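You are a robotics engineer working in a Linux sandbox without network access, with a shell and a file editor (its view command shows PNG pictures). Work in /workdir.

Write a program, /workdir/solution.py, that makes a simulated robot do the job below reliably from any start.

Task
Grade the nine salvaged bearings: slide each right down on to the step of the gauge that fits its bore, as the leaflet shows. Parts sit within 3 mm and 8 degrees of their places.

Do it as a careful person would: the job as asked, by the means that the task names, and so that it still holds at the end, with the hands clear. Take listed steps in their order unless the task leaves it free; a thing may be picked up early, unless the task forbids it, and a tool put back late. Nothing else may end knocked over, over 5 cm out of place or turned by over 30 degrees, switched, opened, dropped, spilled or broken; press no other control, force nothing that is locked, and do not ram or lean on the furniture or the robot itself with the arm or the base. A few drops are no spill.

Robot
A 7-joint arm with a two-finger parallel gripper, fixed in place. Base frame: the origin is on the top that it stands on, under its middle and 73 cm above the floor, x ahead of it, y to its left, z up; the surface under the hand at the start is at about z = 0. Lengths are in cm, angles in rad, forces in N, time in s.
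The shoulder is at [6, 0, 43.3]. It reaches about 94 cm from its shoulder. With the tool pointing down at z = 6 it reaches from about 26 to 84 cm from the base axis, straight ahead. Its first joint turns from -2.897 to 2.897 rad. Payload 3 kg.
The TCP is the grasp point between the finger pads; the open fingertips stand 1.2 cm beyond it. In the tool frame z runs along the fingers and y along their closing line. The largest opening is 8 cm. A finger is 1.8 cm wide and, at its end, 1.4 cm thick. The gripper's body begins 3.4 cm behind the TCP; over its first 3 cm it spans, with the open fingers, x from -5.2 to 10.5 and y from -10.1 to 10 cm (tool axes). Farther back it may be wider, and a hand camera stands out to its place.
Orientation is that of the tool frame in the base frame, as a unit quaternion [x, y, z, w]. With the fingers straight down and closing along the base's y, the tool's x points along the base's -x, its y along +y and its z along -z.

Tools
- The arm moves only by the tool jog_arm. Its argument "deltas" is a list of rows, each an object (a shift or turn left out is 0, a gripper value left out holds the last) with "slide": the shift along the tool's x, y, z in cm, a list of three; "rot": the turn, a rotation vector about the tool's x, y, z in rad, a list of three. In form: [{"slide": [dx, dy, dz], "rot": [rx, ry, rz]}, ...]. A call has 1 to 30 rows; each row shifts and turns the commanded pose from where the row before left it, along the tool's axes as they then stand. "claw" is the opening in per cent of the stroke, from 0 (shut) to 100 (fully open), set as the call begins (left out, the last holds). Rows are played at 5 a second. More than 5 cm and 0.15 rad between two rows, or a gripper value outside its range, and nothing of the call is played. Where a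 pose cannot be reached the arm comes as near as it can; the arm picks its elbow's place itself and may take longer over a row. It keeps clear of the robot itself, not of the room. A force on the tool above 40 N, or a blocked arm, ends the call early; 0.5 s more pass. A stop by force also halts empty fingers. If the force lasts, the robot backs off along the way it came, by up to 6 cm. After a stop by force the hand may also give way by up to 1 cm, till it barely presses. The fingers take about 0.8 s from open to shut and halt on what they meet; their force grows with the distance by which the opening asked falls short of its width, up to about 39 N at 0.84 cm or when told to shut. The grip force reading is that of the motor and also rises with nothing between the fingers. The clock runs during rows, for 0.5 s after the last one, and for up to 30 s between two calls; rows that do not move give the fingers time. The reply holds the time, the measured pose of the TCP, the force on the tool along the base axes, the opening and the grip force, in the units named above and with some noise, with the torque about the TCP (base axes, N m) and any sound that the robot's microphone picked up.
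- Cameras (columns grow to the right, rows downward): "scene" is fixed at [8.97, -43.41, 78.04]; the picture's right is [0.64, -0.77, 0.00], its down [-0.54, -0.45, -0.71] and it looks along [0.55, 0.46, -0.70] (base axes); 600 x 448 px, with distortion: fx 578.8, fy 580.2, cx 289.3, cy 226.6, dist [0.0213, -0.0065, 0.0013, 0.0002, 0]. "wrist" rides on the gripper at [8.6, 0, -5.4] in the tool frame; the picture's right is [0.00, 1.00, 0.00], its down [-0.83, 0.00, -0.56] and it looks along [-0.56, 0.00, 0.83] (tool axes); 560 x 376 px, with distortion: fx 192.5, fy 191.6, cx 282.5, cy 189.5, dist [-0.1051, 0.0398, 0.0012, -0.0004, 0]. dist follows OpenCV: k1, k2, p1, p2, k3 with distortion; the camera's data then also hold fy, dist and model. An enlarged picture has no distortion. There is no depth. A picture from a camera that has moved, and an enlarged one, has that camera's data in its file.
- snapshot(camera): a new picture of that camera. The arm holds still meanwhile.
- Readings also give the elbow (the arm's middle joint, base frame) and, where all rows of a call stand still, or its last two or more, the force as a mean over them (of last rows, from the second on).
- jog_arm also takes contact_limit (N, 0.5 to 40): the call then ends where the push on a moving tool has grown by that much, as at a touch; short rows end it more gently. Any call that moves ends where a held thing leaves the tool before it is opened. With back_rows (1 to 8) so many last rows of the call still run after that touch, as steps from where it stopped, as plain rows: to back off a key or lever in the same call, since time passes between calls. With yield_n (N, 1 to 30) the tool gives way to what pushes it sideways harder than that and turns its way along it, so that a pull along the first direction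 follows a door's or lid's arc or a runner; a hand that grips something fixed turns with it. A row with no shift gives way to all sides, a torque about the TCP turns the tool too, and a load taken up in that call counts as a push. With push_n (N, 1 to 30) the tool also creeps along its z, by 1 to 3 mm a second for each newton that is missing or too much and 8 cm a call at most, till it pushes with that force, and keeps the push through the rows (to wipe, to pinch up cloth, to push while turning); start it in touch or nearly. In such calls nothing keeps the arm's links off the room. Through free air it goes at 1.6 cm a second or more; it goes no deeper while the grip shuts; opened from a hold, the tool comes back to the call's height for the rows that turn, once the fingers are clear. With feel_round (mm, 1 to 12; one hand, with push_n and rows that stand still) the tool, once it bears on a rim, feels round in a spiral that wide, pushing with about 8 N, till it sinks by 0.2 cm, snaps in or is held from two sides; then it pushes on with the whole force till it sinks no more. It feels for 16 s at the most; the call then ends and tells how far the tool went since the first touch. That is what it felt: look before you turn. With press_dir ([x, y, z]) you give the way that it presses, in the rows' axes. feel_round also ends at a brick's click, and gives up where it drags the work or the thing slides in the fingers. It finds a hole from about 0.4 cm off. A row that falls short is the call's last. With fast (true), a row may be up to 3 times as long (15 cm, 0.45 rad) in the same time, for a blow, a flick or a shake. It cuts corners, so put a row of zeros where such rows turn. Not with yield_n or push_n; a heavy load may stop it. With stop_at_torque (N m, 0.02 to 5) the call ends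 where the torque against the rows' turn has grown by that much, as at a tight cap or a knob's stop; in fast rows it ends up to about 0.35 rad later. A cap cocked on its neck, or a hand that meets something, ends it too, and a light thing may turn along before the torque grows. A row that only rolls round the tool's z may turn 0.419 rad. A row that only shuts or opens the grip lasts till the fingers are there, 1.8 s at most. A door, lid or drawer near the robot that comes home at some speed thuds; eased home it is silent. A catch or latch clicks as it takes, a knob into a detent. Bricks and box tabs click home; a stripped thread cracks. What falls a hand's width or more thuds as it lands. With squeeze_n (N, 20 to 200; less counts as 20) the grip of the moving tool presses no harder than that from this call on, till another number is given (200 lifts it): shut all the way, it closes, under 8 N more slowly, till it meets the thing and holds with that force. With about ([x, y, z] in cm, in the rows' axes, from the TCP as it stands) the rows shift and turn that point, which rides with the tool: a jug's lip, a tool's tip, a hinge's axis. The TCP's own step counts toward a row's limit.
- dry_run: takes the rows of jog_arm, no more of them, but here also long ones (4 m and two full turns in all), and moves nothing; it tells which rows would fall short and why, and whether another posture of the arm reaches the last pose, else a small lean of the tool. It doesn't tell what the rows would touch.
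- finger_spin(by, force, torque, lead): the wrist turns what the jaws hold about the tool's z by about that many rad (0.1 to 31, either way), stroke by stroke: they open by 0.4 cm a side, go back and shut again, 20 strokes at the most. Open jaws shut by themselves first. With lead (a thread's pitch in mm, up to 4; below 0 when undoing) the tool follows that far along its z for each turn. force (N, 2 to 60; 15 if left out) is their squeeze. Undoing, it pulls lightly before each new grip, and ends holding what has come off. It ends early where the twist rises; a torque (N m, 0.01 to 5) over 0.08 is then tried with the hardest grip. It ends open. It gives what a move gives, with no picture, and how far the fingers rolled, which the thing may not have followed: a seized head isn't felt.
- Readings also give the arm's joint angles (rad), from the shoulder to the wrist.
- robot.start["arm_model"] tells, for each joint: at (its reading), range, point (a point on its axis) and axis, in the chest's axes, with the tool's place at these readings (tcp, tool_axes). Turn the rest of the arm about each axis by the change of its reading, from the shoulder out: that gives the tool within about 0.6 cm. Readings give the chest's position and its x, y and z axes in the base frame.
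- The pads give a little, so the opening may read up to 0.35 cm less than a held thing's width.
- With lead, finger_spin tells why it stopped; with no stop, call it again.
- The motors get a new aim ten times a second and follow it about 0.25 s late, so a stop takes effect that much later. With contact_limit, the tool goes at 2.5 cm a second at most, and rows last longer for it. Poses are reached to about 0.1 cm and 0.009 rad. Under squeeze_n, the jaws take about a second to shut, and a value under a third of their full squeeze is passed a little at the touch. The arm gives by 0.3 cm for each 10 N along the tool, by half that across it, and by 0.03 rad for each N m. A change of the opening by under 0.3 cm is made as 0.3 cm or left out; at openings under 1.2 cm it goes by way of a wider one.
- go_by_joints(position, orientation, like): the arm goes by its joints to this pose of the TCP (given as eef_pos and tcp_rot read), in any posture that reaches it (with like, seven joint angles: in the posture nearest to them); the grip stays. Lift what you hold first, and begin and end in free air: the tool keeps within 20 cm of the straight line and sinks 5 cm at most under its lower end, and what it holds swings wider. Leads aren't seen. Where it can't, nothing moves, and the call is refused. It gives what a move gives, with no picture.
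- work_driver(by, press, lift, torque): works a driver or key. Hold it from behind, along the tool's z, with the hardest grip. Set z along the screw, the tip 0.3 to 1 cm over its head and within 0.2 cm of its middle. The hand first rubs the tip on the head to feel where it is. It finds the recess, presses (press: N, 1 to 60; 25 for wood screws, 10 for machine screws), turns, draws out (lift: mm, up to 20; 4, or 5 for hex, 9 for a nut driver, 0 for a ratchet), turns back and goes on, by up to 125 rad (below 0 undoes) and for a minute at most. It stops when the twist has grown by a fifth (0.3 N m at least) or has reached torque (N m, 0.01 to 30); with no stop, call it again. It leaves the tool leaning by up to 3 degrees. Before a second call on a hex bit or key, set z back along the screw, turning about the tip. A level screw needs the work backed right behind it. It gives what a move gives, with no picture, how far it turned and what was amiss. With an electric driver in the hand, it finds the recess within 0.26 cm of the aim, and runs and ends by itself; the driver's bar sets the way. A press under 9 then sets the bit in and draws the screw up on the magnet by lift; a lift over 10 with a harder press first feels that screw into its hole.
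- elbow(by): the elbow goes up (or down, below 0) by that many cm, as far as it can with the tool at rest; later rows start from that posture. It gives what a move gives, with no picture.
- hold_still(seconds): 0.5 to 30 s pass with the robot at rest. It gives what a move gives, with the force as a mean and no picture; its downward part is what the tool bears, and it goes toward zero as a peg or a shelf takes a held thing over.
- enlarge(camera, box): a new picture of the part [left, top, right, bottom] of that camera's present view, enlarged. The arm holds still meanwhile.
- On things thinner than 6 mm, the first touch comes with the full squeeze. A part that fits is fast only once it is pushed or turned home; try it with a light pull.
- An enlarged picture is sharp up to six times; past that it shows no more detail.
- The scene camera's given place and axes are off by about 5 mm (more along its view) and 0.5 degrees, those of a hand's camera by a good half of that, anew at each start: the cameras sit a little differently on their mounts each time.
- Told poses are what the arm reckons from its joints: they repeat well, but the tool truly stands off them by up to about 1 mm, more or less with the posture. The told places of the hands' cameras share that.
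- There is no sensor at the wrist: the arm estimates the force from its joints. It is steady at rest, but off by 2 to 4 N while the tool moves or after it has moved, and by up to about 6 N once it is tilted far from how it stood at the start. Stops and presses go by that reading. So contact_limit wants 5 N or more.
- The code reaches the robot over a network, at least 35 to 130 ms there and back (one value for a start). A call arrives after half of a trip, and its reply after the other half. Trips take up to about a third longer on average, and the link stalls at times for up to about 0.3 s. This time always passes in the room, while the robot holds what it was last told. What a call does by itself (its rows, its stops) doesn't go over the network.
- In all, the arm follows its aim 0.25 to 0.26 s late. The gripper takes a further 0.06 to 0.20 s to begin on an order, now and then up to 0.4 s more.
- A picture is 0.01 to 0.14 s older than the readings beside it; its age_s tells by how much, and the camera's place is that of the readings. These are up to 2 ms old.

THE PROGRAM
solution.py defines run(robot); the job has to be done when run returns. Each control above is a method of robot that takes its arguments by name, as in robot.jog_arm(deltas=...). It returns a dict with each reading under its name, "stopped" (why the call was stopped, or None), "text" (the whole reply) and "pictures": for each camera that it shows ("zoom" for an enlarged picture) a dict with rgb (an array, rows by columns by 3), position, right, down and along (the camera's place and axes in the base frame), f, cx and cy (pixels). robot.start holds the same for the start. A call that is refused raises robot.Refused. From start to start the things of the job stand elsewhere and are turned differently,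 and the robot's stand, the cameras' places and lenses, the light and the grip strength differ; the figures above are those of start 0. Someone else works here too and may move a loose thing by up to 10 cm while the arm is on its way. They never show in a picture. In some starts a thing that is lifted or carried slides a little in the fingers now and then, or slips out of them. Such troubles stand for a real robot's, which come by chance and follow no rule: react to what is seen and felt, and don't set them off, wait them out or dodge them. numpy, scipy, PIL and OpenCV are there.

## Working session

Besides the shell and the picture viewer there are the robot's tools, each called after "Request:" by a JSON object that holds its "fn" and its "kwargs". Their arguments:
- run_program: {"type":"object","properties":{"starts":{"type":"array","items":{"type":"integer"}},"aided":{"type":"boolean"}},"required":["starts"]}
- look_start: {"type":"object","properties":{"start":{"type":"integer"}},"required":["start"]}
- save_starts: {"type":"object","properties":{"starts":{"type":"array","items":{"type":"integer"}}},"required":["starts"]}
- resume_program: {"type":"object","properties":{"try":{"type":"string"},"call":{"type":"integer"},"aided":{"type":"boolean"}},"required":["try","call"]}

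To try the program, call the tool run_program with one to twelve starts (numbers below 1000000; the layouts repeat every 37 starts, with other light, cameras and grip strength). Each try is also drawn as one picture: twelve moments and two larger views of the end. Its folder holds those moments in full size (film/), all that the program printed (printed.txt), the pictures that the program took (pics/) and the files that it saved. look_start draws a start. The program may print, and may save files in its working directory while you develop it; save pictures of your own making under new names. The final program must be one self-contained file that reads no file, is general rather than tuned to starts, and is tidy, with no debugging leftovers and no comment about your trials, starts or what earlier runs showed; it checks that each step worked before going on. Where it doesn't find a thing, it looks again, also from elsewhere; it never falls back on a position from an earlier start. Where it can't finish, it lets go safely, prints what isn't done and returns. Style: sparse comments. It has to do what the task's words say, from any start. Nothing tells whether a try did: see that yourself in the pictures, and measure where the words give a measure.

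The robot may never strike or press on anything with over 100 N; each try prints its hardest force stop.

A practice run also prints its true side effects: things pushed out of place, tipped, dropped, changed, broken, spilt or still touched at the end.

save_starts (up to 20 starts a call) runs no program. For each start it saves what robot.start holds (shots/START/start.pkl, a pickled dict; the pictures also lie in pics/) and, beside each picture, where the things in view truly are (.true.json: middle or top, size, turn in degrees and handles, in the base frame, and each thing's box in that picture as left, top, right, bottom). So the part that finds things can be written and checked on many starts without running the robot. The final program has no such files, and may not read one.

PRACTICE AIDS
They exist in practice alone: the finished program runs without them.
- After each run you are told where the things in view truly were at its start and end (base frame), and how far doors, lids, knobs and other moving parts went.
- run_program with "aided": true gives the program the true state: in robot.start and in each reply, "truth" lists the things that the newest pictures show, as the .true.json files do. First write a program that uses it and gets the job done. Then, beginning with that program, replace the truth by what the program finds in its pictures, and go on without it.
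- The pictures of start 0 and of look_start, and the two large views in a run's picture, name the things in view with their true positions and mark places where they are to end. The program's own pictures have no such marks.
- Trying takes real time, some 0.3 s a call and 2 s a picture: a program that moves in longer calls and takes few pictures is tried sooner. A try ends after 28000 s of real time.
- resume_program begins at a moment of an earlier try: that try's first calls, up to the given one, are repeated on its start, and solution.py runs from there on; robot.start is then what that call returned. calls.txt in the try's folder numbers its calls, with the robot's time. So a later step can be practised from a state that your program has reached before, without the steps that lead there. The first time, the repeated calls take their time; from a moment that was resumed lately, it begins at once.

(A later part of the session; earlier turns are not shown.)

Request:
{"fn": "run_program", "kwargs": {"starts": [172,173,174,175,176,177,178,179,180,181,182,183], "aided": false}}

```text
start 172: the program ran to its end; ended at 422 s after 223 calls; force stops 0; side effects: none; picture: runs/055_start172/film.png
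truly, at the start (base frame, cm): large black bearing middle [59.5, 34.1, 1.9], turned -171.0 degrees; medium red bearing middle [71.0, 31.8, 1.8], turned -17.0 degrees; small blue bearing middle [45.9, -1.2, 1.7], turned 119.0 degrees; large red bearing middle [35.7, -3.7, 2.0], turned -92.0 degrees; medium blue bearing middle [32.5, 6.9, 1.8], turned 68.0 degrees; small black bearing middle [65.0, 28.3, 1.7], turned 45.0 degrees; large blue bearing middle [78.6, 20.7, 1.5], turned 55.0 degrees; medium black bearing middle [22.5, -1.4, 0.6], turned -137.0 degrees; small red bearing middle [39.6, 3.5, 1.6], turned 45.0 degrees; leaflet middle [31.2, 40.3, 13.3], turned 43.0 degrees; bearing gauge middle [50.6, 17.3, 5.3], turned 45.0 degrees
truly, at the end (base frame, cm): large black bearing middle [44.2, 11.7, 4.3], turned 55.0 degrees; medium red bearing middle [44.2, 11.7, 6.2], turned 58.0 degrees; small blue bearing middle [44.1, 11.7, 8.0], turned 135.0 degrees; large red bearing middle [50.2, 17.7, 4.4], turned -137.0 degrees; medium blue bearing middle [50.2, 17.7, 6.4], turned 83.0 degrees; small black bearing middle [50.2, 17.7, 8.2], turned 45.0 degrees; large blue bearing middle [56.2, 23.7, 4.3], turned -50.0 degrees; medium black bearing middle [56.2, 23.7, 6.3], turned -122.0 degrees; small red bearing middle [56.2, 23.7, 7.9], turned 120.0 degrees; bearing gauge middle [50.5, 17.3, 5.3], turned 45.0 degrees; bearing board middle [51.6, 16.3, 0.6], turned 45.0 degrees; leaflet middle [31.2, 40.3, 13.3], turned 43.0 degrees
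large red bearing: the fingers touched something
All nine bearings are seated.

start 173: the program ran to its end; ended at 468 s after 227 calls; force stops 0; side effects: none; picture: runs/055_start173/film.png
truly, at the start (base frame, cm): large black bearing middle [76.5, 20.9, 1.9], turned -161.0 degrees; medium red bearing middle [84.5, 9.5, 1.8], turned 0.0 degrees; small blue bearing middle [38.9, -3.1, 1.7], turned -99.0 degrees; large red bearing middle [35.7, 11.1, 2.0], turned -162.0 degrees; medium blue bearing middle [38.8, 20.8, 1.8], turned 33.0 degrees; small black bearing middle [76.6, 14.2, 1.7], turned 98.0 degrees; large blue bearing middle [82.1, -0.4, 1.9], turned -8.0 degrees; medium black bearing middle [27.9, 25.4, 1.3], turned -167.0 degrees; small red bearing middle [41.9, 12.2, 1.6], turned 28.0 degrees; bearing gauge middle [58.0, 11.5, 5.3], turned 0.0 degrees; bearing board middle [58.0, 10.0, 0.6], turned 0.0 degrees; leaflet middle [55.5, 38.6, 13.3], turned -4.0 degrees
truly, at the end (base frame, cm): large black bearing middle [49.5, 12.0, 4.3], turned -56.0 degrees; medium red bearing middle [49.5, 12.0, 6.2], turned -165.0 degrees; small blue bearing middle [49.5, 12.0, 8.0], turned -85.0 degrees; large red bearing middle [58.0, 12.0, 4.4], turned -103.0 degrees; medium blue bearing middle [58.0, 12.0, 6.4], turned 3.0 degrees; small black bearing middle [58.0, 12.0, 8.2], turned 173.0 degrees; large blue bearing middle [66.5, 12.0, 4.3], turned -69.0 degrees; medium black bearing middle [66.5, 12.0, 6.3], turned 122.0 degrees; small red bearing middle [66.5, 12.0, 7.9], turned -92.0 degrees; bearing gauge middle [58.0, 11.5, 5.3], turned 0.0 degrees; bearing board middle [58.0, 10.0, 0.6], turned 0.0 degrees; leaflet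 middle [55.5, 38.6, 13.3], turned -4.0 degrees
All nine bearings are seated.

start 174: the program ran to its end; ended at 393 s after 218 calls; force stops 0; side effects: none; picture: runs/055_start174/film.png
truly, at the start (base frame, cm): large black bearing middle [74.9, 6.7, 1.9], turned 91.0 degrees; medium red bearing middle [79.5, -0.5, 1.8], turned 0.0 degrees; small blue bearing middle [38.5, -15.5, 1.2], turned -115.0 degrees; large red bearing middle [27.0, 0.0, 2.0], turned 0.0 degrees; medium blue bearing middle [36.7, 12.2, 1.8], turned 126.0 degrees; small black bearing middle [71.8, -1.9, 1.7], turned 95.0 degrees; large blue bearing middle [72.0, -11.1, 1.9], turned 170.0 degrees; medium black bearing middle [23.1, 7.9, 1.8], turned 88.0 degrees; small red bearing middle [29.0, -6.7, 1.6], turned 34.0 degrees; bearing gauge middle [53.0, 1.5, 5.3], turned 0.0 degrees; bearing board middle [53.0, 0.0, 0.6], turned 0.0 degrees; leaflet middle [47.4, 30.8, 13.3], turned 1.0 degrees
truly, at the end (base frame, cm): large black bearing middle [44.5, 1.9, 4.3], turned 91.0 degrees; medium red bearing middle [44.5, 2.0, 6.2], turned -90.0 degrees; small blue bearing middle [44.5, 2.0, 8.0], turned -22.0 degrees; large red bearing middle [53.0, 2.0, 4.4], turned 75.0 degrees; medium blue bearing middle [53.0, 2.0, 6.4], turned 141.0 degrees; small black bearing middle [53.0, 2.0, 8.2], turned 95.0 degrees; large blue bearing middle [61.5, 2.0, 4.3], turned 180.0 degrees; medium black bearing middle [61.5, 2.0, 6.3], turned 57.0 degrees; small red bearing middle [61.5, 2.0, 7.9], turned 49.0 degrees; bearing gauge middle [53.0, 1.5, 5.3], turned 0.0 degrees; bearing board middle [53.0, 0.0, 0.6], turned 0.0 degrees; leaflet middle [47.4, 30.8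, 13.3], turned 1.0 degrees
large blue bearing: the fingers did not close on it
All nine bearings are seated.

start 175: the program ran to its end; ended at 450 s after 238 calls; force stops 0; side effects: none; picture: runs/055_start175/film.png
truly, at the start (base frame, cm): large black bearing middle [67.5, -36.5, 1.9], turned -38.0 degrees; medium red bearing middle [65.3, -48.8, 1.8], turned -25.0 degrees; small blue bearing middle [18.3, -26.2, 1.2], turned -100.0 degrees; large red bearing middle [21.9, -14.8, 2.0], turned 97.0 degrees; medium blue bearing middle [33.4, -10.3, 1.8], turned 88.0 degrees; small black bearing middle [55.7, -47.5, 1.7], turned -96.0 degrees; large blue bearing middle [49.1, -51.8, 1.9], turned 116.0 degrees; medium black bearing middle [28.0, -5.8, 1.8], turned 58.0 degrees; small red bearing middle [29.0, -24.2, 1.6], turned 29.0 degrees; bearing gauge middle [45.6, -29.3, 5.3], turned -45.0 degrees; bearing board middle [44.5, -30.4, 0.6], turned -45.0 degrees
truly, at the end (base frame, cm): large black bearing middle [39.9, -23.0, 4.3], turned 124.0 degrees; medium red bearing middle [39.9, -23.0, 6.2], turned 94.0 degrees; small blue bearing middle [39.9, -23.0, 8.0], turned 3.0 degrees; large red bearing middle [45.9, -29.0, 4.4], turned 128.0 degrees; medium blue bearing middle [45.9, -29.0, 6.4], turned 101.0 degrees; small black bearing middle [45.9, -29.0, 8.2], turned -82.0 degrees; large blue bearing middle [51.9, -35.0, 4.3], turned 176.0 degrees; medium black bearing middle [52.0, -35.0, 6.3], turned 29.0 degrees; small red bearing middle [51.9, -35.0, 7.9], turned 29.0 degrees; bearing gauge middle [45.6, -29.3, 5.3], turned -45.0 degrees; bearing board middle [44.5, -30.4, 0.6], turned -45.0 degrees; leaflet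 middle [67.0, -13.3, 13.3], turned -44.0 degrees
large black bearing: it slipped out of the fingers
medium blue bearing: the fingers did not close on it
All nine bearings are seated.

start 176: the program ran to its end; ended at 436 s after 231 calls; force stops 0; side effects: none; picture: runs/055_start176/film.png
truly, at the start (base frame, cm): large black bearing middle [82.0, 13.0, 1.9], turned 0.0 degrees; medium red bearing middle [89.8, 8.6, 1.8], turned 17.0 degrees; small blue bearing middle [47.2, -9.4, 1.7], turned 140.0 degrees; large red bearing middle [36.8, -0.4, 2.0], turned -10.0 degrees; medium blue bearing middle [39.4, 17.3, 1.8], turned -61.0 degrees; small black bearing middle [85.2, -1.7, 1.7], turned -89.0 degrees; large blue bearing middle [80.1, -8.9, 1.9], turned -125.0 degrees; medium black bearing middle [36.0, 11.2, 1.8], turned -105.0 degrees; small red bearing middle [47.6, 1.2, 1.6], turned 61.0 degrees; leaflet middle [55.3, 34.8, 13.3], turned -8.0 degrees; bearing gauge middle [63.0, 6.5, 5.3], turned 0.0 degrees; bearing board middle [63.0, 5.0, 0.6], turned 0.0 degrees
truly, at the end (base frame, cm): large black bearing middle [54.5, 6.9, 4.3], turned -90.0 degrees; medium red bearing middle [54.5, 7.0, 6.2], turned -148.0 degrees; small blue bearing middle [54.5, 6.9, 8.0], turned 154.0 degrees; large red bearing middle [63.0, 6.9, 4.4], turned 20.0 degrees; medium blue bearing middle [63.0, 6.9, 6.4], turned -61.0 degrees; small black bearing middle [63.0, 7.0, 8.2], turned 107.0 degrees; large blue bearing middle [71.5, 6.9, 4.3], turned -155.0 degrees; medium black bearing middle [71.5, 6.9, 6.3], turned -165.0 degrees; small red bearing middle [71.5, 6.9, 7.9], turned 75.0 degrees; bearing gauge middle [63.0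, 6.4, 5.3], turned 0.0 degrees; bearing board middle [63.0, 5.0, 0.6], turned 0.0 degrees; leaflet middle [55.3, 34.8, 13.3], turned -8.0 degrees
All nine bearings are seated.

start 177: the program ran to its end; ended at 442 s after 242 calls; force stops 0; side effects: none; picture: runs/055_start177/film.png
truly, at the start (base frame, cm): large black bearing middle [73.3, 7.9, 1.9], turned -33.0 degrees; medium red bearing middle [79.5, -0.5, 1.8], turned 0.0 degrees; small blue bearing middle [36.3, -12.6, 1.7], turned -77.0 degrees; large red bearing middle [20.0, -5.1, 1.4], turned 154.0 degrees; medium blue bearing middle [35.0, 12.6, 1.8], turned -165.0 degrees; small black bearing middle [74.4, -6.1, 1.7], turned -4.0 degrees; large blue bearing middle [72.1, -12.2, 1.9], turned -167.0 degrees; medium black bearing middle [27.4, 12.4, 1.8], turned -62.0 degrees; small red bearing middle [38.3, -6.6, 1.6], turned 133.0 degrees; leaflet middle [45.0, 29.5, 13.3], turned -5.0 degrees; bearing gauge middle [53.0, 1.5, 5.3], turned 0.0 degrees; bearing board middle [53.0, 0.0, 0.6], turned 0.0 degrees
truly, at the end (base frame, cm): large black bearing middle [44.5, 2.0, 4.3], turned -94.0 degrees; medium red bearing middle [44.5, 2.0, 6.2], turned -99.0 degrees; small blue bearing middle [44.5, 2.0, 8.0], turned -47.0 degrees; large red bearing middle [53.0, 2.0, 4.4], turned 94.0 degrees; medium blue bearing middle [53.0, 2.0, 6.4], turned 135.0 degrees; small black bearing middle [53.0, 2.0, 8.2], turned -64.0 degrees; large blue bearing middle [61.5, 2.0, 4.3], turned -77.0 degrees; medium black bearing middle [61.5, 2.0, 6.3], turned -47.0 degrees; small red bearing middle [61.5, 2.0, 7.9], turned -149.0 degrees; bearing gauge middle [53.0, 1.5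, 5.3], turned 0.0 degrees; bearing board middle [53.0, 0.0, 0.6], turned 0.0 degrees; leaflet middle [45.0, 29.5, 13.3], turned -5.0 degrees
medium red bearing: it slipped out of the fingers
medium red bearing: it slipped out of the fingers
All nine bearings are seated.

start 178: the program ran to its end; ended at 1789 s after 918 calls; force stops 0; side effects: none; picture: runs/055_start178/film.png
truly, at the start (base frame, cm): large black bearing middle [52.2, 66.5, 1.9], turned 142.0 degrees; medium red bearing middle [59.1, 63.1, 1.8], turned -145.0 degrees; small blue bearing middle [31.1, 26.3, 1.7], turned -38.0 degrees; large red bearing middle [22.6, 29.7, 2.0], turned 45.0 degrees; medium blue bearing middle [16.7, 41.4, 1.8], turned -165.0 degrees; small black bearing middle [55.1, 57.3, 1.7], turned 107.0 degrees; large blue bearing middle [61.9, 49.4, 1.9], turned 161.0 degrees; medium black bearing middle [13.6, 30.3, 1.2], turned -15.0 degrees; small red bearing middle [27.4, 35.1, 1.6], turned 99.0 degrees; bearing gauge middle [39.9, 49.2, 5.3], turned 45.0 degrees; bearing board middle [41.0, 48.1, 0.6], turned 45.0 degrees
truly, at the end (base frame, cm): large black bearing middle [33.4, 43.5, 4.3], turned 22.0 degrees; medium red bearing middle [33.4, 43.5, 6.2], turned 49.0 degrees; small blue bearing middle [33.4, 43.5, 8.0], turned -21.0 degrees; large red bearing middle [39.3, 49.6, 4.4], turned 91.0 degrees; medium blue bearing middle [39.3, 49.6, 6.4], turned 167.0 degrees; small black bearing middle [55.1, 57.3, 1.7], turned 107.0 degrees; large blue bearing middle [45.2, 55.7, 4.3], turned -62.0 degrees; medium black bearing middle [13.5, 30.2, 1.2], turned -15.0 degrees; small red bearing middle [27.3, 35.1, 1.6], turned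 99.0 degrees; bearing gauge middle [39.7, 49.3, 5.3], turned 46.0 degrees; bearing board middle [41.0, 48.1, 0.6], turned 45.0 degrees; leaflet middle [12.0, 60.4, 13.3], turned 53.0 degrees
large blue bearing: it cannot be seen in the fingers
large blue bearing: it is not down on its step
large blue bearing: it is not down on its step
large blue bearing: it is not down on its step
large blue bearing: it is not down on its step
large blue bearing: it is not down on its step
large blue bearing: it is not down on its step
large blue bearing: it is not down on its step
large blue bearing: it is not down on its step
large blue bearing: it is not down on its step
large blue bearing: it is not down on its step
large blue bearing: it is not down on its step
medium blue bearing: it is not down on its step
medium blue bearing: it is not down on its step
medium blue bearing: it is not down on its step
medium blue bearing: it is not down on its step
medium blue bearing: it is not down on its step
medium blue bearing: it is not down on its step
medium blue bearing: it is not down on its step
medium blue bearing: it is not down on its step
medium blue bearing: it is not down on its step
medium blue bearing: it is not down on its step
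medium blue bearing: it is not down on its step
medium blue bearing: it is not down on its step
Not seated: large blue, medium blue, medium black, small black, small red

start 179: the program ran to its end; ended at 409 s after 211 calls; force stops 0; side effects: none; picture: runs/055_start179/film.png
truly, at the start (base frame, cm): large black bearing middle [77.7, 21.0, 1.9], turned -117.0 degrees; medium red bearing middle [84.5, 9.5, 1.8], turned 0.0 degrees; small blue bearing middle [37.9, -0.6, 1.7], turned 110.0 degrees; large red bearing middle [31.5, 3.0, 2.0], turned 94.0 degrees; medium blue bearing middle [33.2, 21.7, 1.8], turned -169.0 degrees; small black bearing middle [77.4, 6.4, 1.7], turned -42.0 degrees; large blue bearing middle [75.6, -2.5, 1.9], turned -94.0 degrees; medium black bearing middle [26.0, 17.0, 1.2], turned 135.0 degrees; small red bearing middle [35.4, 10.1, 1.6], turned 20.0 degrees; leaflet middle [58.5, 40.0, 13.3], turned 11.0 degrees; bearing gauge middle [58.0, 11.5, 5.3], turned 0.0 degrees; bearing board middle [58.0, 10.0, 0.6], turned 0.0 degrees
truly, at the end (base frame, cm): large black bearing middle [49.5, 12.0, 4.3], turned -146.0 degrees; medium red bearing middle [49.5, 12.0, 6.2], turned -165.0 degrees; small blue bearing middle [49.5, 12.0, 8.0], turned 125.0 degrees; large red bearing middle [58.0, 12.0, 4.4], turned 168.0 degrees; medium blue bearing middle [58.0, 12.0, 6.4], turned 176.0 degrees; small black bearing middle [58.0, 12.0, 8.2], turned 52.0 degrees; large blue bearing middle [66.5, 12.0, 4.3], turned -49.0 degrees; medium black bearing middle [66.5, 12.0, 6.3], turned 78.0 degrees; small red bearing middle [66.5, 12.0, 7.9], turned 35.0 degrees; bearing gauge middle [58.0, 11.5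, 5.3], turned 0.0 degrees; bearing board middle [58.0, 10.0, 0.6], turned 0.0 degrees; leaflet middle [58.5, 40.0, 13.3], turned 11.0 degrees
All nine bearings are seated.

start 180: the program ran to its end; ended at 443 s after 219 calls; force stops 0; side effects: none; picture: runs/055_start180/film.png
truly, at the start (base frame, cm): large black bearing middle [79.6, 14.6, 1.9], turned -164.0 degrees; medium red bearing middle [85.3, 5.4, 1.8], turned 101.0 degrees; small blue bearing middle [35.0, -8.7, 1.7], turned -93.0 degrees; large red bearing middle [30.8, -2.2, 2.0], turned 4.0 degrees; medium blue bearing middle [42.0, 16.1, 1.8], turned -94.0 degrees; small black bearing middle [78.9, 3.3, 1.7], turned -117.0 degrees; large blue bearing middle [73.3, -4.7, 1.9], turned -99.0 degrees; medium black bearing middle [24.3, 19.8, 0.6], turned 101.0 degrees; small red bearing middle [37.1, 8.0, 1.6], turned -122.0 degrees; leaflet middle [45.1, 33.4, 13.3], turned 1.0 degrees; bearing gauge middle [58.0, 6.5, 5.3], turned 0.0 degrees; bearing board middle [58.0, 5.0, 0.6], turned 0.0 degrees
truly, at the end (base frame, cm): large black bearing middle [49.5, 7.0, 4.3], turned 166.0 degrees; medium red bearing middle [49.5, 6.9, 6.2], turned -64.0 degrees; small blue bearing middle [49.5, 7.0, 8.0], turned -63.0 degrees; large red bearing middle [58.0, 7.0, 4.4], turned 98.0 degrees; medium blue bearing middle [58.0, 7.0, 6.4], turned -154.0 degrees; small black bearing middle [58.0, 7.0, 8.2], turned -27.0 degrees; large blue bearing middle [66.5, 7.0, 4.3], turned -69.0 degrees; medium black bearing middle [66.5, 7.0, 6.3], turned 151.0 degrees; small red bearing middle [66.5, 7.0, 7.9], turned -122.0 degrees; bearing gauge middle [58.0, 6.5, 5.3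], turned 0.0 degrees; bearing board middle [58.0, 5.0, 0.6], turned 0.0 degrees; leaflet middle [45.1, 33.4, 13.3], turned 1.0 degrees
large black bearing: the fingers did not close on it
All nine bearings are seated.

start 181: the program ran to its end; ended at 438 s after 223 calls; force stops 0; side effects: none; picture: runs/055_start181/film.png
truly, at the start (base frame, cm): large black bearing middle [76.8, 17.8, 1.9], turned -167.0 degrees; medium red bearing middle [87.9, 4.1, 1.8], turned -133.0 degrees; small blue bearing middle [36.7, -7.5, 1.7], turned -77.0 degrees; large red bearing middle [30.1, 2.3, 2.0], turned 143.0 degrees; medium blue bearing middle [39.4, 9.9, 1.8], turned 134.0 degrees; small black bearing middle [76.0, 4.0, 1.7], turned 0.0 degrees; large blue bearing middle [82.9, -6.3, 1.9], turned 59.0 degrees; medium black bearing middle [26.8, 13.1, 1.4], turned 108.0 degrees; small red bearing middle [40.5, 4.5, 1.6], turned 0.0 degrees; leaflet middle [55.9, 34.4, 13.3], turned 1.0 degrees; bearing gauge middle [58.0, 6.5, 5.3], turned 0.0 degrees; bearing board middle [58.0, 5.0, 0.6], turned 0.0 degrees
truly, at the end (base frame, cm): large black bearing middle [49.5, 7.0, 4.3], turned -62.0 degrees; medium red bearing middle [49.5, 7.0, 6.2], turned 62.0 degrees; small blue bearing middle [49.5, 7.0, 8.0], turned -45.0 degrees; large red bearing middle [58.0, 7.0, 4.4], turned 173.0 degrees; medium blue bearing middle [58.0, 7.0, 6.4], turned 44.0 degrees; small black bearing middle [58.0, 7.0, 8.2], turned 75.0 degrees; large blue bearing middle [66.5, 7.0, 4.3], turned -1.0 degrees; medium black bearing middle [66.5, 7.0, 6.3], turned 37.0 degrees; small red bearing middle [66.5, 7.0, 7.9], turned 105.0 degrees; bearing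 gauge middle [58.0, 6.5, 5.3], turned 0.0 degrees; bearing board middle [58.0, 5.0, 0.6], turned 0.0 degrees; leaflet middle [55.9, 34.4, 13.3], turned 1.0 degrees
small blue bearing: it slipped out of the fingers
All nine bearings are seated.

start 182: the program ran to its end; ended at 405 s after 219 calls; force stops 0; side effects: none; picture: runs/055_start182/film.png
truly, at the start (base frame, cm): large black bearing middle [79.6, 14.0, 1.9], turned -79.0 degrees; medium red bearing middle [86.9, 4.3, 0.6], turned 36.0 degrees; small blue bearing middle [34.6, -9.0, 1.7], turned -144.0 degrees; large red bearing middle [27.0, 5.0, 2.0], turned 0.0 degrees; medium blue bearing middle [37.2, 18.3, 1.8], turned -174.0 degrees; small black bearing middle [70.0, 6.9, 1.7], turned -149.0 degrees; large blue bearing middle [79.6, -4.2, 1.9], turned 10.0 degrees; medium black bearing middle [30.7, 13.2, 1.8], turned -157.0 degrees; small red bearing middle [33.2, 2.5, 1.6], turned -16.0 degrees
truly, at the end (base frame, cm): large black bearing middle [44.5, 7.0, 4.3], turned -170.0 degrees; medium red bearing middle [44.5, 7.0, 6.2], turned -129.0 degrees; small blue bearing middle [44.5, 7.0, 8.0], turned -114.0 degrees; large red bearing middle [53.0, 7.0, 4.4], turned 84.0 degrees; medium blue bearing middle [53.0, 7.0, 6.4], turned 140.0 degrees; small black bearing middle [53.0, 7.0, 8.2], turned -149.0 degrees; large blue bearing middle [61.5, 7.0, 4.3], turned -80.0 degrees; medium black bearing middle [61.5, 7.0, 6.3], turned -172.0 degrees; small red bearing middle [61.5, 7.0, 7.9], turned -1.0 degrees; bearing gauge middle [53.0, 6.5, 5.3], turned 0.0 degrees; bearing board middle [53.0, 5.0, 0.6], turned 0.0 degrees; leaflet middle [50.9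, 35.9, 13.3], turned -4.0 degrees
large red bearing: the fingers did not close on it
All nine bearings are seated.

start 183: the program ran to its end; ended at 398 s after 211 calls; force stops 0; side effects: none; picture: runs/055_start183/film.png
truly, at the start (base frame, cm): large black bearing middle [64.3, 41.5, 1.9], turned 128.0 degrees; medium red bearing middle [74.2, 38.5, 1.4], turned -15.0 degrees; small blue bearing middle [47.8, -4.8, 1.7], turned -29.0 degrees; large red bearing middle [34.0, -5.4, 2.0], turned -18.0 degrees; medium blue bearing middle [35.0, 6.0, 1.8], turned -135.0 degrees; small black bearing middle [64.1, 31.3, 1.7], turned 46.0 degrees; large blue bearing middle [73.3, 22.0, 1.9], turned 173.0 degrees; medium black bearing middle [27.6, 7.3, 1.8], turned -93.0 degrees; small red bearing middle [41.1, 5.0, 1.6], turned -102.0 degrees; bearing gauge middle [50.6, 17.3, 5.3], turned 45.0 degrees; bearing board middle [51.6, 16.3, 0.6], turned 45.0 degrees; leaflet middle [32.9, 41.2, 13.3], turned 55.0 degrees
truly, at the end (base frame, cm): large black bearing middle [44.2, 11.7, 4.3], turned 143.0 degrees; medium red bearing middle [44.2, 11.6, 6.2], turned 153.0 degrees; small blue bearing middle [44.2, 11.6, 8.0], turned -15.0 degrees; large red bearing middle [50.2, 17.7, 4.4], turned -48.0 degrees; medium blue bearing middle [50.2, 17.7, 6.4], turned -120.0 degrees; small black bearing middle [50.2, 17.7, 8.2], turned 29.0 degrees; large blue bearing middle [56.2, 23.7, 4.3], turned -96.0 degrees; medium black bearing middle [56.2, 23.7, 6.3], turned -78.0 degrees; small red bearing middle [56.2, 23.7, 7.9], turned 62.0 degrees; bearing gauge middle [50.5, 17.3, 5.3], turned 45.0 degrees; bearing board middle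 [51.6, 16.3, 0.6], turned 45.0 degrees; leaflet middle [32.9, 41.2, 13.3], turned 55.0 degrees
All nine bearings are seated.
```

```bash
cd /workdir; ls; ls runs | tail -15; ls runs/055_start178; cat runs/055_start178/printed.txt; wc -l dev/p*.py
```

```text
dev
dev_bak1
dev_bak2
dev_bak3
dev_bak4
dev_bak5
dev_bak6
pics
runs
shots
solution.py
start0
survey.py
054_start169
054_start170
054_start171
055_start172
055_start173
055_start174
055_start175
055_start176
055_start177
055_start178
055_start179
055_start180
055_start181
055_start182
055_start183
calls.txt
film
film.png
pics
printed.txt
solution.py
large blue bearing: it cannot be seen in the fingers
large blue bearing: it is not down on its step
large blue bearing: it is not down on its step
large blue bearing: it is not down on its step
large blue bearing: it is not down on its step
large blue bearing: it is not down on its step
large blue bearing: it is not down on its step
large blue bearing: it is not down on its step
large blue bearing: it is not down on its step
large blue bearing: it is not down on its step
large blue bearing: it is not down on its step
large blue bearing: it is not down on its step
medium blue bearing: it is not down on its step
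medium blue bearing: it is not down on its step
medium blue bearing: it is not down on its step
medium blue bearing: it is not down on its step
medium blue bearing: it is not down on its step
medium blue bearing: it is not down on its step
medium blue bearing: it is not down on its step
medium blue bearing: it is not down on its step
medium blue bearing: it is not down on its step
medium blue bearing: it is not down on its step
medium blue bearing: it is not down on its step
medium blue bearing: it is not down on its step
Not seated: large blue, medium blue, medium black, small black, small red
  133 dev/p1_base.py
  360 dev/p2_vision.py
  263 dev/p3_world.py
  261 dev/p4_plan.py
  374 dev/p5_job.py
   20 dev/plotlay.py
   23 dev/probe.py
 1434 total
```

```bash
cd /workdir; cat solution.py | sed -n 1,480p
```

```text
"""Grade nine bearings on the stepped gauge: large ones first, then medium, then small."""
import heapq
from collections import namedtuple
from contextlib import suppress
from functools import cache, partial
from itertools import islice, product

import cv2
import numpy as np
from scipy.optimize import least_squares
from scipy.spatial.transform import Rotation

Kind = namedtuple('Kind', 'name colour post step bore outer width')
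Ring = namedtuple('Ring', 'kind top normal score')
Pose = namedtuple('Pose', 'position axes')
Plan = namedtuple('Plan', 'cost option joints poses')

# In the leaflet's order; bore and outer are radii (cm).
KINDS = [
    Kind('large black', 'black', 0, 1, 1.50, 2.75, 1.3),
    Kind('large red', 'red', 1, 1, 1.25, 2.60, 1.5),
    Kind('large blue', 'blue', 2, 1, 1.10, 2.50, 1.4),
    Kind('medium red', 'red', 0, 2, 1.00, 2.10, 1.2),
    Kind('medium blue', 'blue', 1, 2, 0.85, 2.00, 1.2),
    Kind('medium black', 'black', 2, 2, 0.75, 1.75, 1.1),
    Kind('small blue', 'blue', 0, 3, 0.60, 1.60, 1.0),
    Kind('small black', 'black', 1, 3, 0.50, 1.50, 0.9),
    Kind('small red', 'red', 2, 3, 0.40, 1.20, 0.8),
]
BOARD = np.array([30.5, 14.5, 1.2])  # half length, half width, top
PLATE = np.array([12.5, 5.0, 2.8])
POST_PLACES = np.array([[-8.5, 0.5, 0], [0, 0.5, 0], [8.5, 0.5, 0]])
# For each post: the collar, then its three steps.
STEP_TOPS = np.array([[3.6, 5.6, 7.5, 9.2], [3.6, 5.8, 7.7, 9.3], [3.6, 5.7, 7.5, 9.0]])
STEP_RADII = np.array([[1.8, 1.5, 1.0, 0.6], [1.55, 1.25, 0.85, 0.5], [1.4, 1.1, 0.75, 0.4]]) - 0.018
CHAMFER = 0.12
LEAFLET_FACE = np.array([[-21, -9.65, 0], [21, -9.65, 0], [21, 5.4, 26.5], [-21, 5.4, 26.5]])

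UP = np.array([0.0, 0.0, 1.0])
TOOL_DOWN = np.diag([-1.0, 1.0, -1.0])
# The wrist camera in the tool frame; the columns are its right, down and along.
CAMERA = Pose(np.array([8.62, 0, -5.4]), np.array([[0, -0.8269, -0.5623], [1, 0, 0], [0, -0.5623, 0.8269]]))

TOUCH = 10  # N
# Side to look at the gauge from (rad), and distance.
CALIBRATION_VIEWS = [(-1.57, 30), (-1.57, 16), (1.57, 16), (2.3, 23), (-0.9, 21), (1.0, 26), (-2.3, 19)]
# Offsets from the post's axis for the successive attempts to enter a step.
NUDGES = 0.08 * np.array([[0, 0, 0], [0, 0, 0], [-1, 0, 0], [1, 0, 0], [0, 1, 0], [0, -1, 0]])
SURE = 0.7  # score of a bearing that is seen well


class Retry(Exception):
    """A step did not work; look again and start it over."""


class Lost(Retry):
    """A bearing is nowhere to be seen."""


class Moved(Retry):
    """The gauge is not where it was measured."""


def unit(v):
    return v / np.maximum(np.linalg.norm(v, axis=-1, keepdims=True), 1e-9)


def turn(vector):
    return Rotation.from_rotvec(vector).as_matrix()


def rotvec(matrix):
    return Rotation.from_matrix(matrix).as_rotvec()


def angle(a, b):
    return np.arccos(np.clip((unit(a) * unit(b)).sum(-1), -1, 1))


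def tip_to(normal):
    """The smallest rotation that takes the z axis to the normal."""
    half = unit(normal + UP + [1e-7, 0, 0])
    return (2 * half[..., None] * half[..., None, :] - np.eye(3)) * [-1, -1, 1]


def hand_axes(heading, pitch):
    """Tool axes: pointing down, leant by pitch so that the camera rises, then turned about the vertical."""
    return turn(np.multiply.outer(heading, UP)) @ turn(np.multiply.outer(pitch, [0, 1, 0])) @ TOOL_DOWN


def heading_of(axes):
    return np.arctan2(-axes[..., 0, 1], axes[..., 1, 1])


def shifted(pose, shift):
    return Pose(pose.position + shift, pose.axes)


def middle_of(ring):
    return ring.top - ring.kind.width / 2 * ring.normal


def ring_in_base(ring, tool):
    return ring._replace(top=tool.position + tool.axes @ ring.top, normal=tool.axes @ ring.normal)


def ring_in_tool(ring, tool):
    return ring._replace(top=(ring.top - tool.position) @ tool.axes, normal=ring.normal @ tool.axes)


def placed(pose, points):
    """Points of a thing that stands at pose = (x, y, yaw), in the base frame."""
    return np.asarray(points, float) @ turn(pose[2] * UP).T + [pose[0], pose[1], 0]


def local(pose, points):
    return (points - [pose[0], pose[1], 0]) @ turn(pose[2] * UP)


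def spokes(count):
    a = np.linspace(0, 2 * np.pi, count, endpoint=False)
    return np.stack([np.cos(a), np.sin(a), 0 * a], 1)


def grid(*axes):
    return np.stack(np.meshgrid(*axes, indexing='ij'), -1).reshape(-1, len(axes))


def span(half, step):
    n = int(round(half / step))
    return np.arange(-n, n + 1) * step


def colour_cast(rgb):
    """The tint of the gripper's white body, which fills the bottom of the wrist camera's picture."""
    white = np.median(np.asarray(rgb)[-10:, 180:-180], axis=(0, 1)) + 1
    return white / white[1]


class Picture:
    def __init__(self, data, mount=np.zeros(6), offset=0, cast=1):
        self.data = data
        self.rgb = cv2.GaussianBlur((np.asarray(data['rgb']) / cast).astype(np.float32), (0, 0), 0.8)
        self.size = np.array(self.rgb.shape[1::-1])
        self.focal = np.array([data['f'], data.get('fy', data['f'])])
        self.centre = np.array([data['cx'], data['cy']])
        self.told_position = np.array(data['position'], float) - offset
        self.told_axes = turn(rotvec(np.stack([data['right'], data['down'], data['along']], 1)))
        self.remount(mount)

    def remount(self, mount):
        self.position = self.told_position + self.told_axes @ mount[:3]
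        self.axes = self.told_axes @ turn(mount[3:])

    def tool(self):
        axes = self.told_axes @ CAMERA.axes.T
        return Pose(self.told_position - axes @ CAMERA.position, axes)

    def project(self, points):
        rays = (points - self.position) @ self.axes
        xy = np.clip(rays[..., :2] / np.maximum(rays[..., 2:], 1e-6), -9, 9)
        if self.data.get('dist') is not None:
            k1, k2, p1, p2, k3 = self.data['dist']
            x, y = xy[..., 0], xy[..., 1]
            r = x * x + y * y
            gain = 1 + r * (k1 + r * (k2 + r * k3))
            xy = np.stack([x * gain + 2 * p1 * x * y + p2 * (r + 2 * x * x),
                           y * gain + 2 * p2 * x * y + p1 * (r + 2 * y * y)], -1)
        return xy * self.focal + self.centre

    def shows(self, pixels, border=3):
        return ((pixels >= border) & (pixels < self.size - 1 - border)).all(-1)

    def scale(self, point):
        return self.focal[0] / np.maximum((point - self.position) @ self.axes[:, 2], 1.0)

    def sample(self, pixels, image=None):
        pixels = pixels.astype(np.float32)
        return cv2.remap(self.rgb if image is None else image, pixels[..., 0], pixels[..., 1],
                         cv2.INTER_LINEAR, borderMode=cv2.BORDER_REPLICATE)

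    def across(self, points, tangents):
        pixels = self.project(points)
        along = unit(self.project(points + 0.01 * tangents) - pixels)
        return pixels, along[..., ::-1] * [1, -1]

    def edges(self, pixels, normals, reach):
        """Offset and strength of the best edge within reach along each normal."""
        steps = span(reach + 1, 0.5)
        line = self.sample(pixels[:, None] + steps[:, None] * normals[:, None])
        slope = np.linalg.norm(line[:, 2:] - line[:, :-2], axis=2)
        left, mid, right = slope[:, :-2], slope[:, 1:-1], slope[:, 2:]
        steps = steps[2:-2]
        merit = np.sqrt(mid) * ((mid >= left) & (mid > right)) * np.exp(-(steps / reach) ** 2)
        best = np.arange(len(pixels)), merit.argmax(1)
        bend = np.minimum(left[best] - 2 * mid[best] + right[best], -1e-6)
        offset = steps[best[1]] + np.clip(0.25 * (left[best] - right[best]) / bend, -0.5, 0.5)
        return offset, mid[best] * (merit[best] > 0) * self.shows(pixels)

    def edge_match(self, pixels, normals, width):
        """How well each row of points lies on edges, from 0 to 1."""
        step = self.sample(pixels + width * normals) - self.sample(pixels - width * normals)
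        return (np.sqrt(np.minimum(np.linalg.norm(step, axis=-1) / 80, 1)) * self.shows(pixels)).mean(-1)


def fit_edges(picture, model, guess, reaches, stiffness):
    """Fit parameters to the picture's edges. model(x) gives points and their tangents; the stiffness pulls x to 0."""
    x = np.array(guess, float)
    for reach in reaches:
        pixels, normals = picture.across(*model(x))
        offset, strength = picture.edges(pixels, normals, reach)
        moved = np.array([picture.project(model(x + d)[0]) for d in 1e-4 * np.eye(len(x))])
        effect = ((moved - pixels) * normals).sum(2) / 1e-4
        weight = 1.0 * (strength > 3.5)
        for _ in range(6):
            step = np.linalg.solve(effect * weight @ effect.T + stiffness, effect @ (weight * offset) - stiffness @ x)
            weight = (strength > 3.5) / np.hypot(1, (offset - step @ effect) / 0.4)
        x += step
    return x


def on_edges(picture, points, tangents):
    pixels, normals = picture.across(points, tangents)
    offset, strength = picture.edges(pixels, normals, 2.5)
    return (strength > 3.5) * np.exp(-(offset / 0.9) ** 2)


def outline_pairs(corners, margin, count):
    """Points just inside and just outside a rectangle's sides."""
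    inside, outside = [], []
    for i in range(4):
        a, b, c = corners[i], corners[(i + 1) % 4], corners[(i + 2) % 4]
        line = a + np.linspace(0.1, 0.9, count)[:, None] * (b - a)
        inside.append(line + margin * unit(c - b))
        outside.append(line - margin * unit(c - b))
    return np.concatenate(inside), np.concatenate(outside)


def rectangle(size):
    return size * np.array([[-1, -1, 1], [1, -1, 1], [1, 1, 1], [-1, 1, 1]])


def outline_scores(pictures, corners, contrast, poses, margin, count):
    points = np.concatenate(outline_pairs(corners, margin, count))
    scores = []
    for chunk in np.array_split(poses, len(poses) // 4000 + 1):
        world = points @ turn(chunk[:, 2:] * UP).transpose(0, 2, 1) + (chunk * [1, 1, 0])[:, None]
        total, seen = 0, 0
        for picture in pictures:
            pixels = picture.project(world)
            inside, outside = np.split(np.log(picture.sample(pixels) + 5), 2, axis=1)
            valid = np.logical_and(*np.split(picture.shows(pixels), 2, axis=1))
            total = total + np.tanh(contrast(inside - outside)) * valid
            seen = seen + valid
        scores.append((total / np.maximum(seen, 1)).mean(1))
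    return np.concatenate(scores)


def fit_outline(pictures, corners, contrast, poses, step, finest):
    """The pose of a flat rectangle, refined from the best of these, and its score."""
    scores = partial(outline_scores, pictures, corners, contrast)
    moves = grid(*[span(3, 1)] * 3) / [1, 1, np.abs(corners[:, 0]).max()]
    best = poses[scores(poses, step, 8).argsort()[-5:]]
    while step > finest:
        step /= 2
        best = np.array([tries[scores(tries, 1.5 * step, 16).argmax()] for tries in best[:, None] + step * moves])
    return max(zip(best, scores(best, 1.0, 16)), key=lambda fit: fit[1])


def green_on_orange(change):
    return np.minimum((change[..., 1] - change[..., 0]) / 0.2, -change[..., 0] / 0.3)


def orange_on_wood(change):
    return (change[..., 0] + change[..., 1] - change[..., 2]) / 0.4


def white_on_room(change):
    return np.minimum(change[..., 2], change[..., 1]) / 0.6


def find_plate(picture):
    poses = grid(span(90, 2), span(90, 2), np.radians(np.arange(0, 180, 10)))
    poses = poses[picture.shows(picture.project(poses * [1, 1, 0] + PLATE[2] * UP))]
    poses = poses[np.abs(np.hypot(poses[:, 0], poses[:, 1]) - 55) < 35]
    if not len(poses):
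        return None, 0.0
    return fit_outline([picture], rectangle(PLATE), green_on_orange, poses, 2.0, 0.2)


def find_leaflet(pictures, gauge):
    beside = grid(span(22, 2), np.arange(18, 44, 2.0), np.radians(span(30, 5)))
    poses = np.c_[placed(gauge, beside * [1, 1, 0])[:, :2], beside[:, 2] + gauge[2]]
    return fit_outline(pictures, LEAFLET_FACE, white_on_room, poses, 2.0, 0.15)


def find_board(pictures, gauge):
    poses = gauge + grid(span(10, 1), span(10, 1), np.radians(span(10, 2)))
    return fit_outline(pictures, rectangle(BOARD), orange_on_wood, poses, 1.0, 0.1)


def post_edges(post, foot, camera, load=0):
    """The chamfers' circles that the camera can see with so many bearings on the post, relative to its foot."""
    out = spokes(40)
    radii, tops = STEP_RADII[post], STEP_TOPS[post]
    eye = camera - foot
    points, tangents = [], []
    for step in range(max(load, 1), 4):
        flat = out * (radii[step] - CHAMFER) + tops[step] * UP
        rim = out * radii[step] + (tops[step] - CHAMFER) * UP
        facing = (unit(out + UP) * unit(eye - rim)).sum(1)
        for circle, seen in (flat, np.abs(facing - 0.1) > 0.15), (rim, facing > 0.25):
            for above in range(step + 1, 4):
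                for z in np.linspace(tops[above - 1], tops[above], 6):
                    crossing = circle + (eye - circle) * ((z - circle[0, 2]) / (eye[2] - circle[0, 2]))
                    seen = seen & (np.linalg.norm(crossing[:, :2], axis=1) > radii[above] + 0.03)
            points.append(circle[seen])
            tangents.append(np.cross(UP, out)[seen])
    return np.concatenate(points), np.concatenate(tangents)


def locate_post(picture, post, load, foot, search, depth):
    """The post's foot and the fit's score. It is sought so far across and along the line of sight."""
    points, tangents = post_edges(post, foot, picture.position, load)
    normals = picture.across(points + foot, tangents)[1]
    sight = tip_to(unit(picture.position - foot - 7 * UP))
    pixel = 1 / picture.scale(foot + 7 * UP)
    shifts = grid(span(search, 2 * pixel), span(search, 2 * pixel), span(depth, 0.3)) @ sight.T
    scores = [picture.edge_match(picture.project(points + foot + chunk[:, None]), normals, 1.2)
              for chunk in np.array_split(shifts, len(shifts) // 4000 + 1)]
    start = foot + shifts[np.concatenate(scores).argmax()]
    points, tangents = post_edges(post, start, picture.position, load)
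    stiffness = sight * [0.01, 0.01, (0.03 + depth) ** -3] @ sight.T
    found = foot + fit_edges(picture, lambda x: (points + foot + x, tangents), start - foot, (3, 2, 2), stiffness)
    return found, on_edges(picture, points + found, tangents).mean()


def calibrate(sightings, gauge):
    """From (picture, post, foot) sightings: the camera's mounting error, the gauge's pose and each misfit in cm."""
    seen = []
    for picture, post, foot in sightings:
        points = post_edges(post, foot, picture.position)[0][::6]
        seen.append((points, picture.project(points + foot), picture.scale(foot + 7.5 * UP)))

    def misfits(x):
        for (picture, post, _), (points, pixels, scale) in zip(sightings, seen):
            picture.remount(x[:6])
            miss = picture.project(points + placed(x[6:], POST_PLACES[post])) - pixels
            yield miss.ravel() / scale / np.sqrt(len(points))

    def residuals(x):
        return np.concatenate([*misfits(x), 0.025 * x[:3] / 0.3, 0.025 * x[3:6] / 0.006])

    x = least_squares(residuals, np.r_[np.zeros(6), gauge], x_scale='jac').x
    return x[:6], x[6:], np.array([np.linalg.norm(misfit) for misfit in misfits(x)])


def face_radii(kind):
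    """Edges on a bearing's face: the outer rim, the seal's two borders and the bore's rim."""
    race = 0.207 * (kind.outer - kind.bore)
    return np.array([kind.outer - 0.06, kind.outer - race, kind.bore + race, kind.bore + 0.06])


def face_edges(kind, top, normal, count=48):
    frame = np.swapaxes(tip_to(normal), -1, -2)
    out = spokes(count)
    points = (face_radii(kind)[:, None, None] * out).reshape(-1, 3)
    return top[..., None, :] + points @ frame, np.tile(out[:, [1, 0, 2]] * [-1, 1, 0], (4, 1)) @ frame


def has_colour(picture, kind, tops, normals):
    band = face_radii(kind)[1:3].mean() * spokes(24) @ tip_to(normals).transpose(0, 2, 1)
    red, green, blue = np.log(picture.sample(picture.project(tops[:, None] + band)) + 5).transpose(2, 0, 1)
    colours = np.select([np.median(red - green, 1) > 0.28, np.median(blue - green, 1) > 0.23], ['red', 'blue'], 'black')
    return colours == kind.colour


def fit_ring(picture, guess, reaches):
    kind, frame = guess.kind, tip_to(guess.normal)

    def pose(x):
        return guess.top + x[:3], unit(frame @ [x[3], x[4], 1])

    stiffness = np.diag([1, 1, 1, 20, 20])
    top, normal = pose(fit_edges(picture, lambda x: face_edges(kind, *pose(x)), np.zeros(5), reaches, stiffness))
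    rim, outer, inner, bore = on_edges(picture, *face_edges(kind, top, normal)).reshape(4, -1).mean(1)
    valid = angle(normal, picture.position - top) < 1.2 and has_colour(picture, kind, top[None], normal[None])[0]
    return Ring(kind, top, normal, valid * (0.7 * np.sqrt(outer * inner) + 0.3 * np.sqrt(rim * bore)))


def wall_match(picture, ring):
    """How much of the ring's lower rim shows where it should; this tells a lean from its mirror image."""
    out = spokes(48) @ tip_to(ring.normal).T
    rim = ring.top - (ring.kind.width - 0.06) * ring.normal + ring.kind.outer * out
    facing = (out * unit(picture.position - rim)).sum(1) > 0.15
    return 2 * (on_edges(picture, rim, np.cross(ring.normal, out)) * facing).mean()


def find_ellipses(picture):
    """Ellipses along the zero crossings of band-passed brightness and colour."""
    red, green, blue = np.log(picture.rgb + 12).transpose(2, 0, 1)
    found = []
    for channel in green, red - green, blue - red:
        for fine, wide in (0.6, 2.5), (1.2, 7.0):
            band = cv2.GaussianBlur(channel, (0, 0), fine) - cv2.GaussianBlur(channel, (0, 0), wide)
            for level in -0.04, 0.04:
                contours = cv2.findContours((band > level).astype(np.uint8), cv2.RETR_LIST, cv2.CHAIN_APPROX_NONE)[0]
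                for contour in contours:
                    n = len(contour)
                    if n < 28:
                        continue
                    pieces = [(0, n)] + [(i * n // 6, n // 2) for i in range(6) if n >= 80]
                    pieces += [(i * n // 8, n // 4) for i in range(8) if n >= 200]
                    for first, length in pieces:
                        arc = np.roll(contour[:, 0], -first, 0)[:length].astype(np.float32)
                        (x, y), (a, b), tilt = cv2.fitEllipse(arc)
                        if not 8 < max(a, b) < min(picture.size[0], min(a, b) / 0.33) or length < 0.6 * (a + b):
                            continue
                        cos, sin = np.cos(np.radians(tilt)), np.sin(np.radians(tilt))
                        axes = np.array([[cos, -sin], [sin, cos]])
                        miss = np.hypot(*((arc - [x, y]) @ axes / [a, b]).T).std() * min(a, b)
                        if miss < 0.45 + 0.004 * max(a, b):
                            found.append((miss / np.sqrt(length), np.array([x, y]), axes * [a / 2, b / 2]))
                            if length == n:
                                break
    ellipses, kept = [], np.zeros((0, 3))
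    for _, middle, shape in sorted(found, key=lambda item: item[0]):
        key = np.r_[middle, np.linalg.norm(shape)]
        if (np.linalg.norm(kept - key, axis=1) > 0.8 + 0.02 * key[2]).all():
            ellipses.append((middle, shape))
            kept = np.r_[kept, key[None]]
    return ellipses


def circle_poses(picture, middle, shape):
    """The two circles of radius 1 that look like this ellipse: (centre seen from the camera, normal)."""
    to_unit = np.linalg.inv(shape) @ np.c_[np.diag(picture.focal), picture.centre - middle]
    (neg, low, high), axes = np.linalg.eigh(to_unit.T @ to_unit - np.outer(UP, UP))
    a, b = np.sqrt(max(high - low, 0) / (high - neg)), np.sqrt((low - neg) / (high - neg))
    poses = []
    for sign in 1, -1:
        normal = sign * a * axes[:, 2] + b * axes[:, 0]
        centre = (sign * a * neg * axes[:, 2] + b * high * axes[:, 0]) / np.sqrt(-neg * high)
        centre = centre * np.sign(centre[2])
        poses.append((picture.axes @ centre, picture.axes @ normal * -np.sign(normal @ centre)))
    return poses


def look_alike(picture, a, b):
    """Whether two rings would be one and the same in this picture."""
    sizes = [ring.kind.outer / np.linalg.norm(ring.top - picture.position) for ring in (a, b)]
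    return (a.kind.colour == b.kind.colour and abs(np.log(sizes[0] / sizes[1])) < 0.15
            and angle(a.top - picture.position, b.top - picture.position) < 0.5 * sizes[0])


def misread(picture, ring, known):
    """Whether the ring is only another reading of what the picture shows of the known one."""
    if not look_alike(picture, ring, known):
        return False
    top = picture.position + np.linalg.norm(known.top - picture.position) * unit(ring.top - picture.position)
    rival = fit_ring(picture, known._replace(top=top), (3, 3, 2, 2))
    return rival.score > ring.score - 0.2 and np.linalg.norm(rival.top - known.top) < 1


def find_rings(picture, kinds, doubt):
    """Bearings of these kinds in the picture, best first. doubt(ring) tells how far a pose is from a possible one."""
    circles = [pose for ellipse in find_ellipses(picture) for pose in circle_poses(picture, *ellipse)]
    if not circles:
        return []
    centres, normals = map(np.array, zip(*circles))
    guesses = []
    for kind in kinds:
        for radius in face_radii(kind)[:3]:
            tops = picture.position + radius * centres
            widths = np.maximum(1.0, 0.04 * picture.scale(tops))[:, None, None]
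            scores = picture.edge_match(*picture.across(*face_edges(kind, tops, normals, 24)), widths)
            likely = (scores > 0.3) & (tops[:, 2] > -2) & has_colour(picture, kind, tops, normals)
            guesses += [Ring(kind, tops[i], normals[i], scores[i]) for i in np.flatnonzero(likely)]
    rings, tried = [], []
    for guess in sorted(guesses, key=lambda ring: -ring.score):
```

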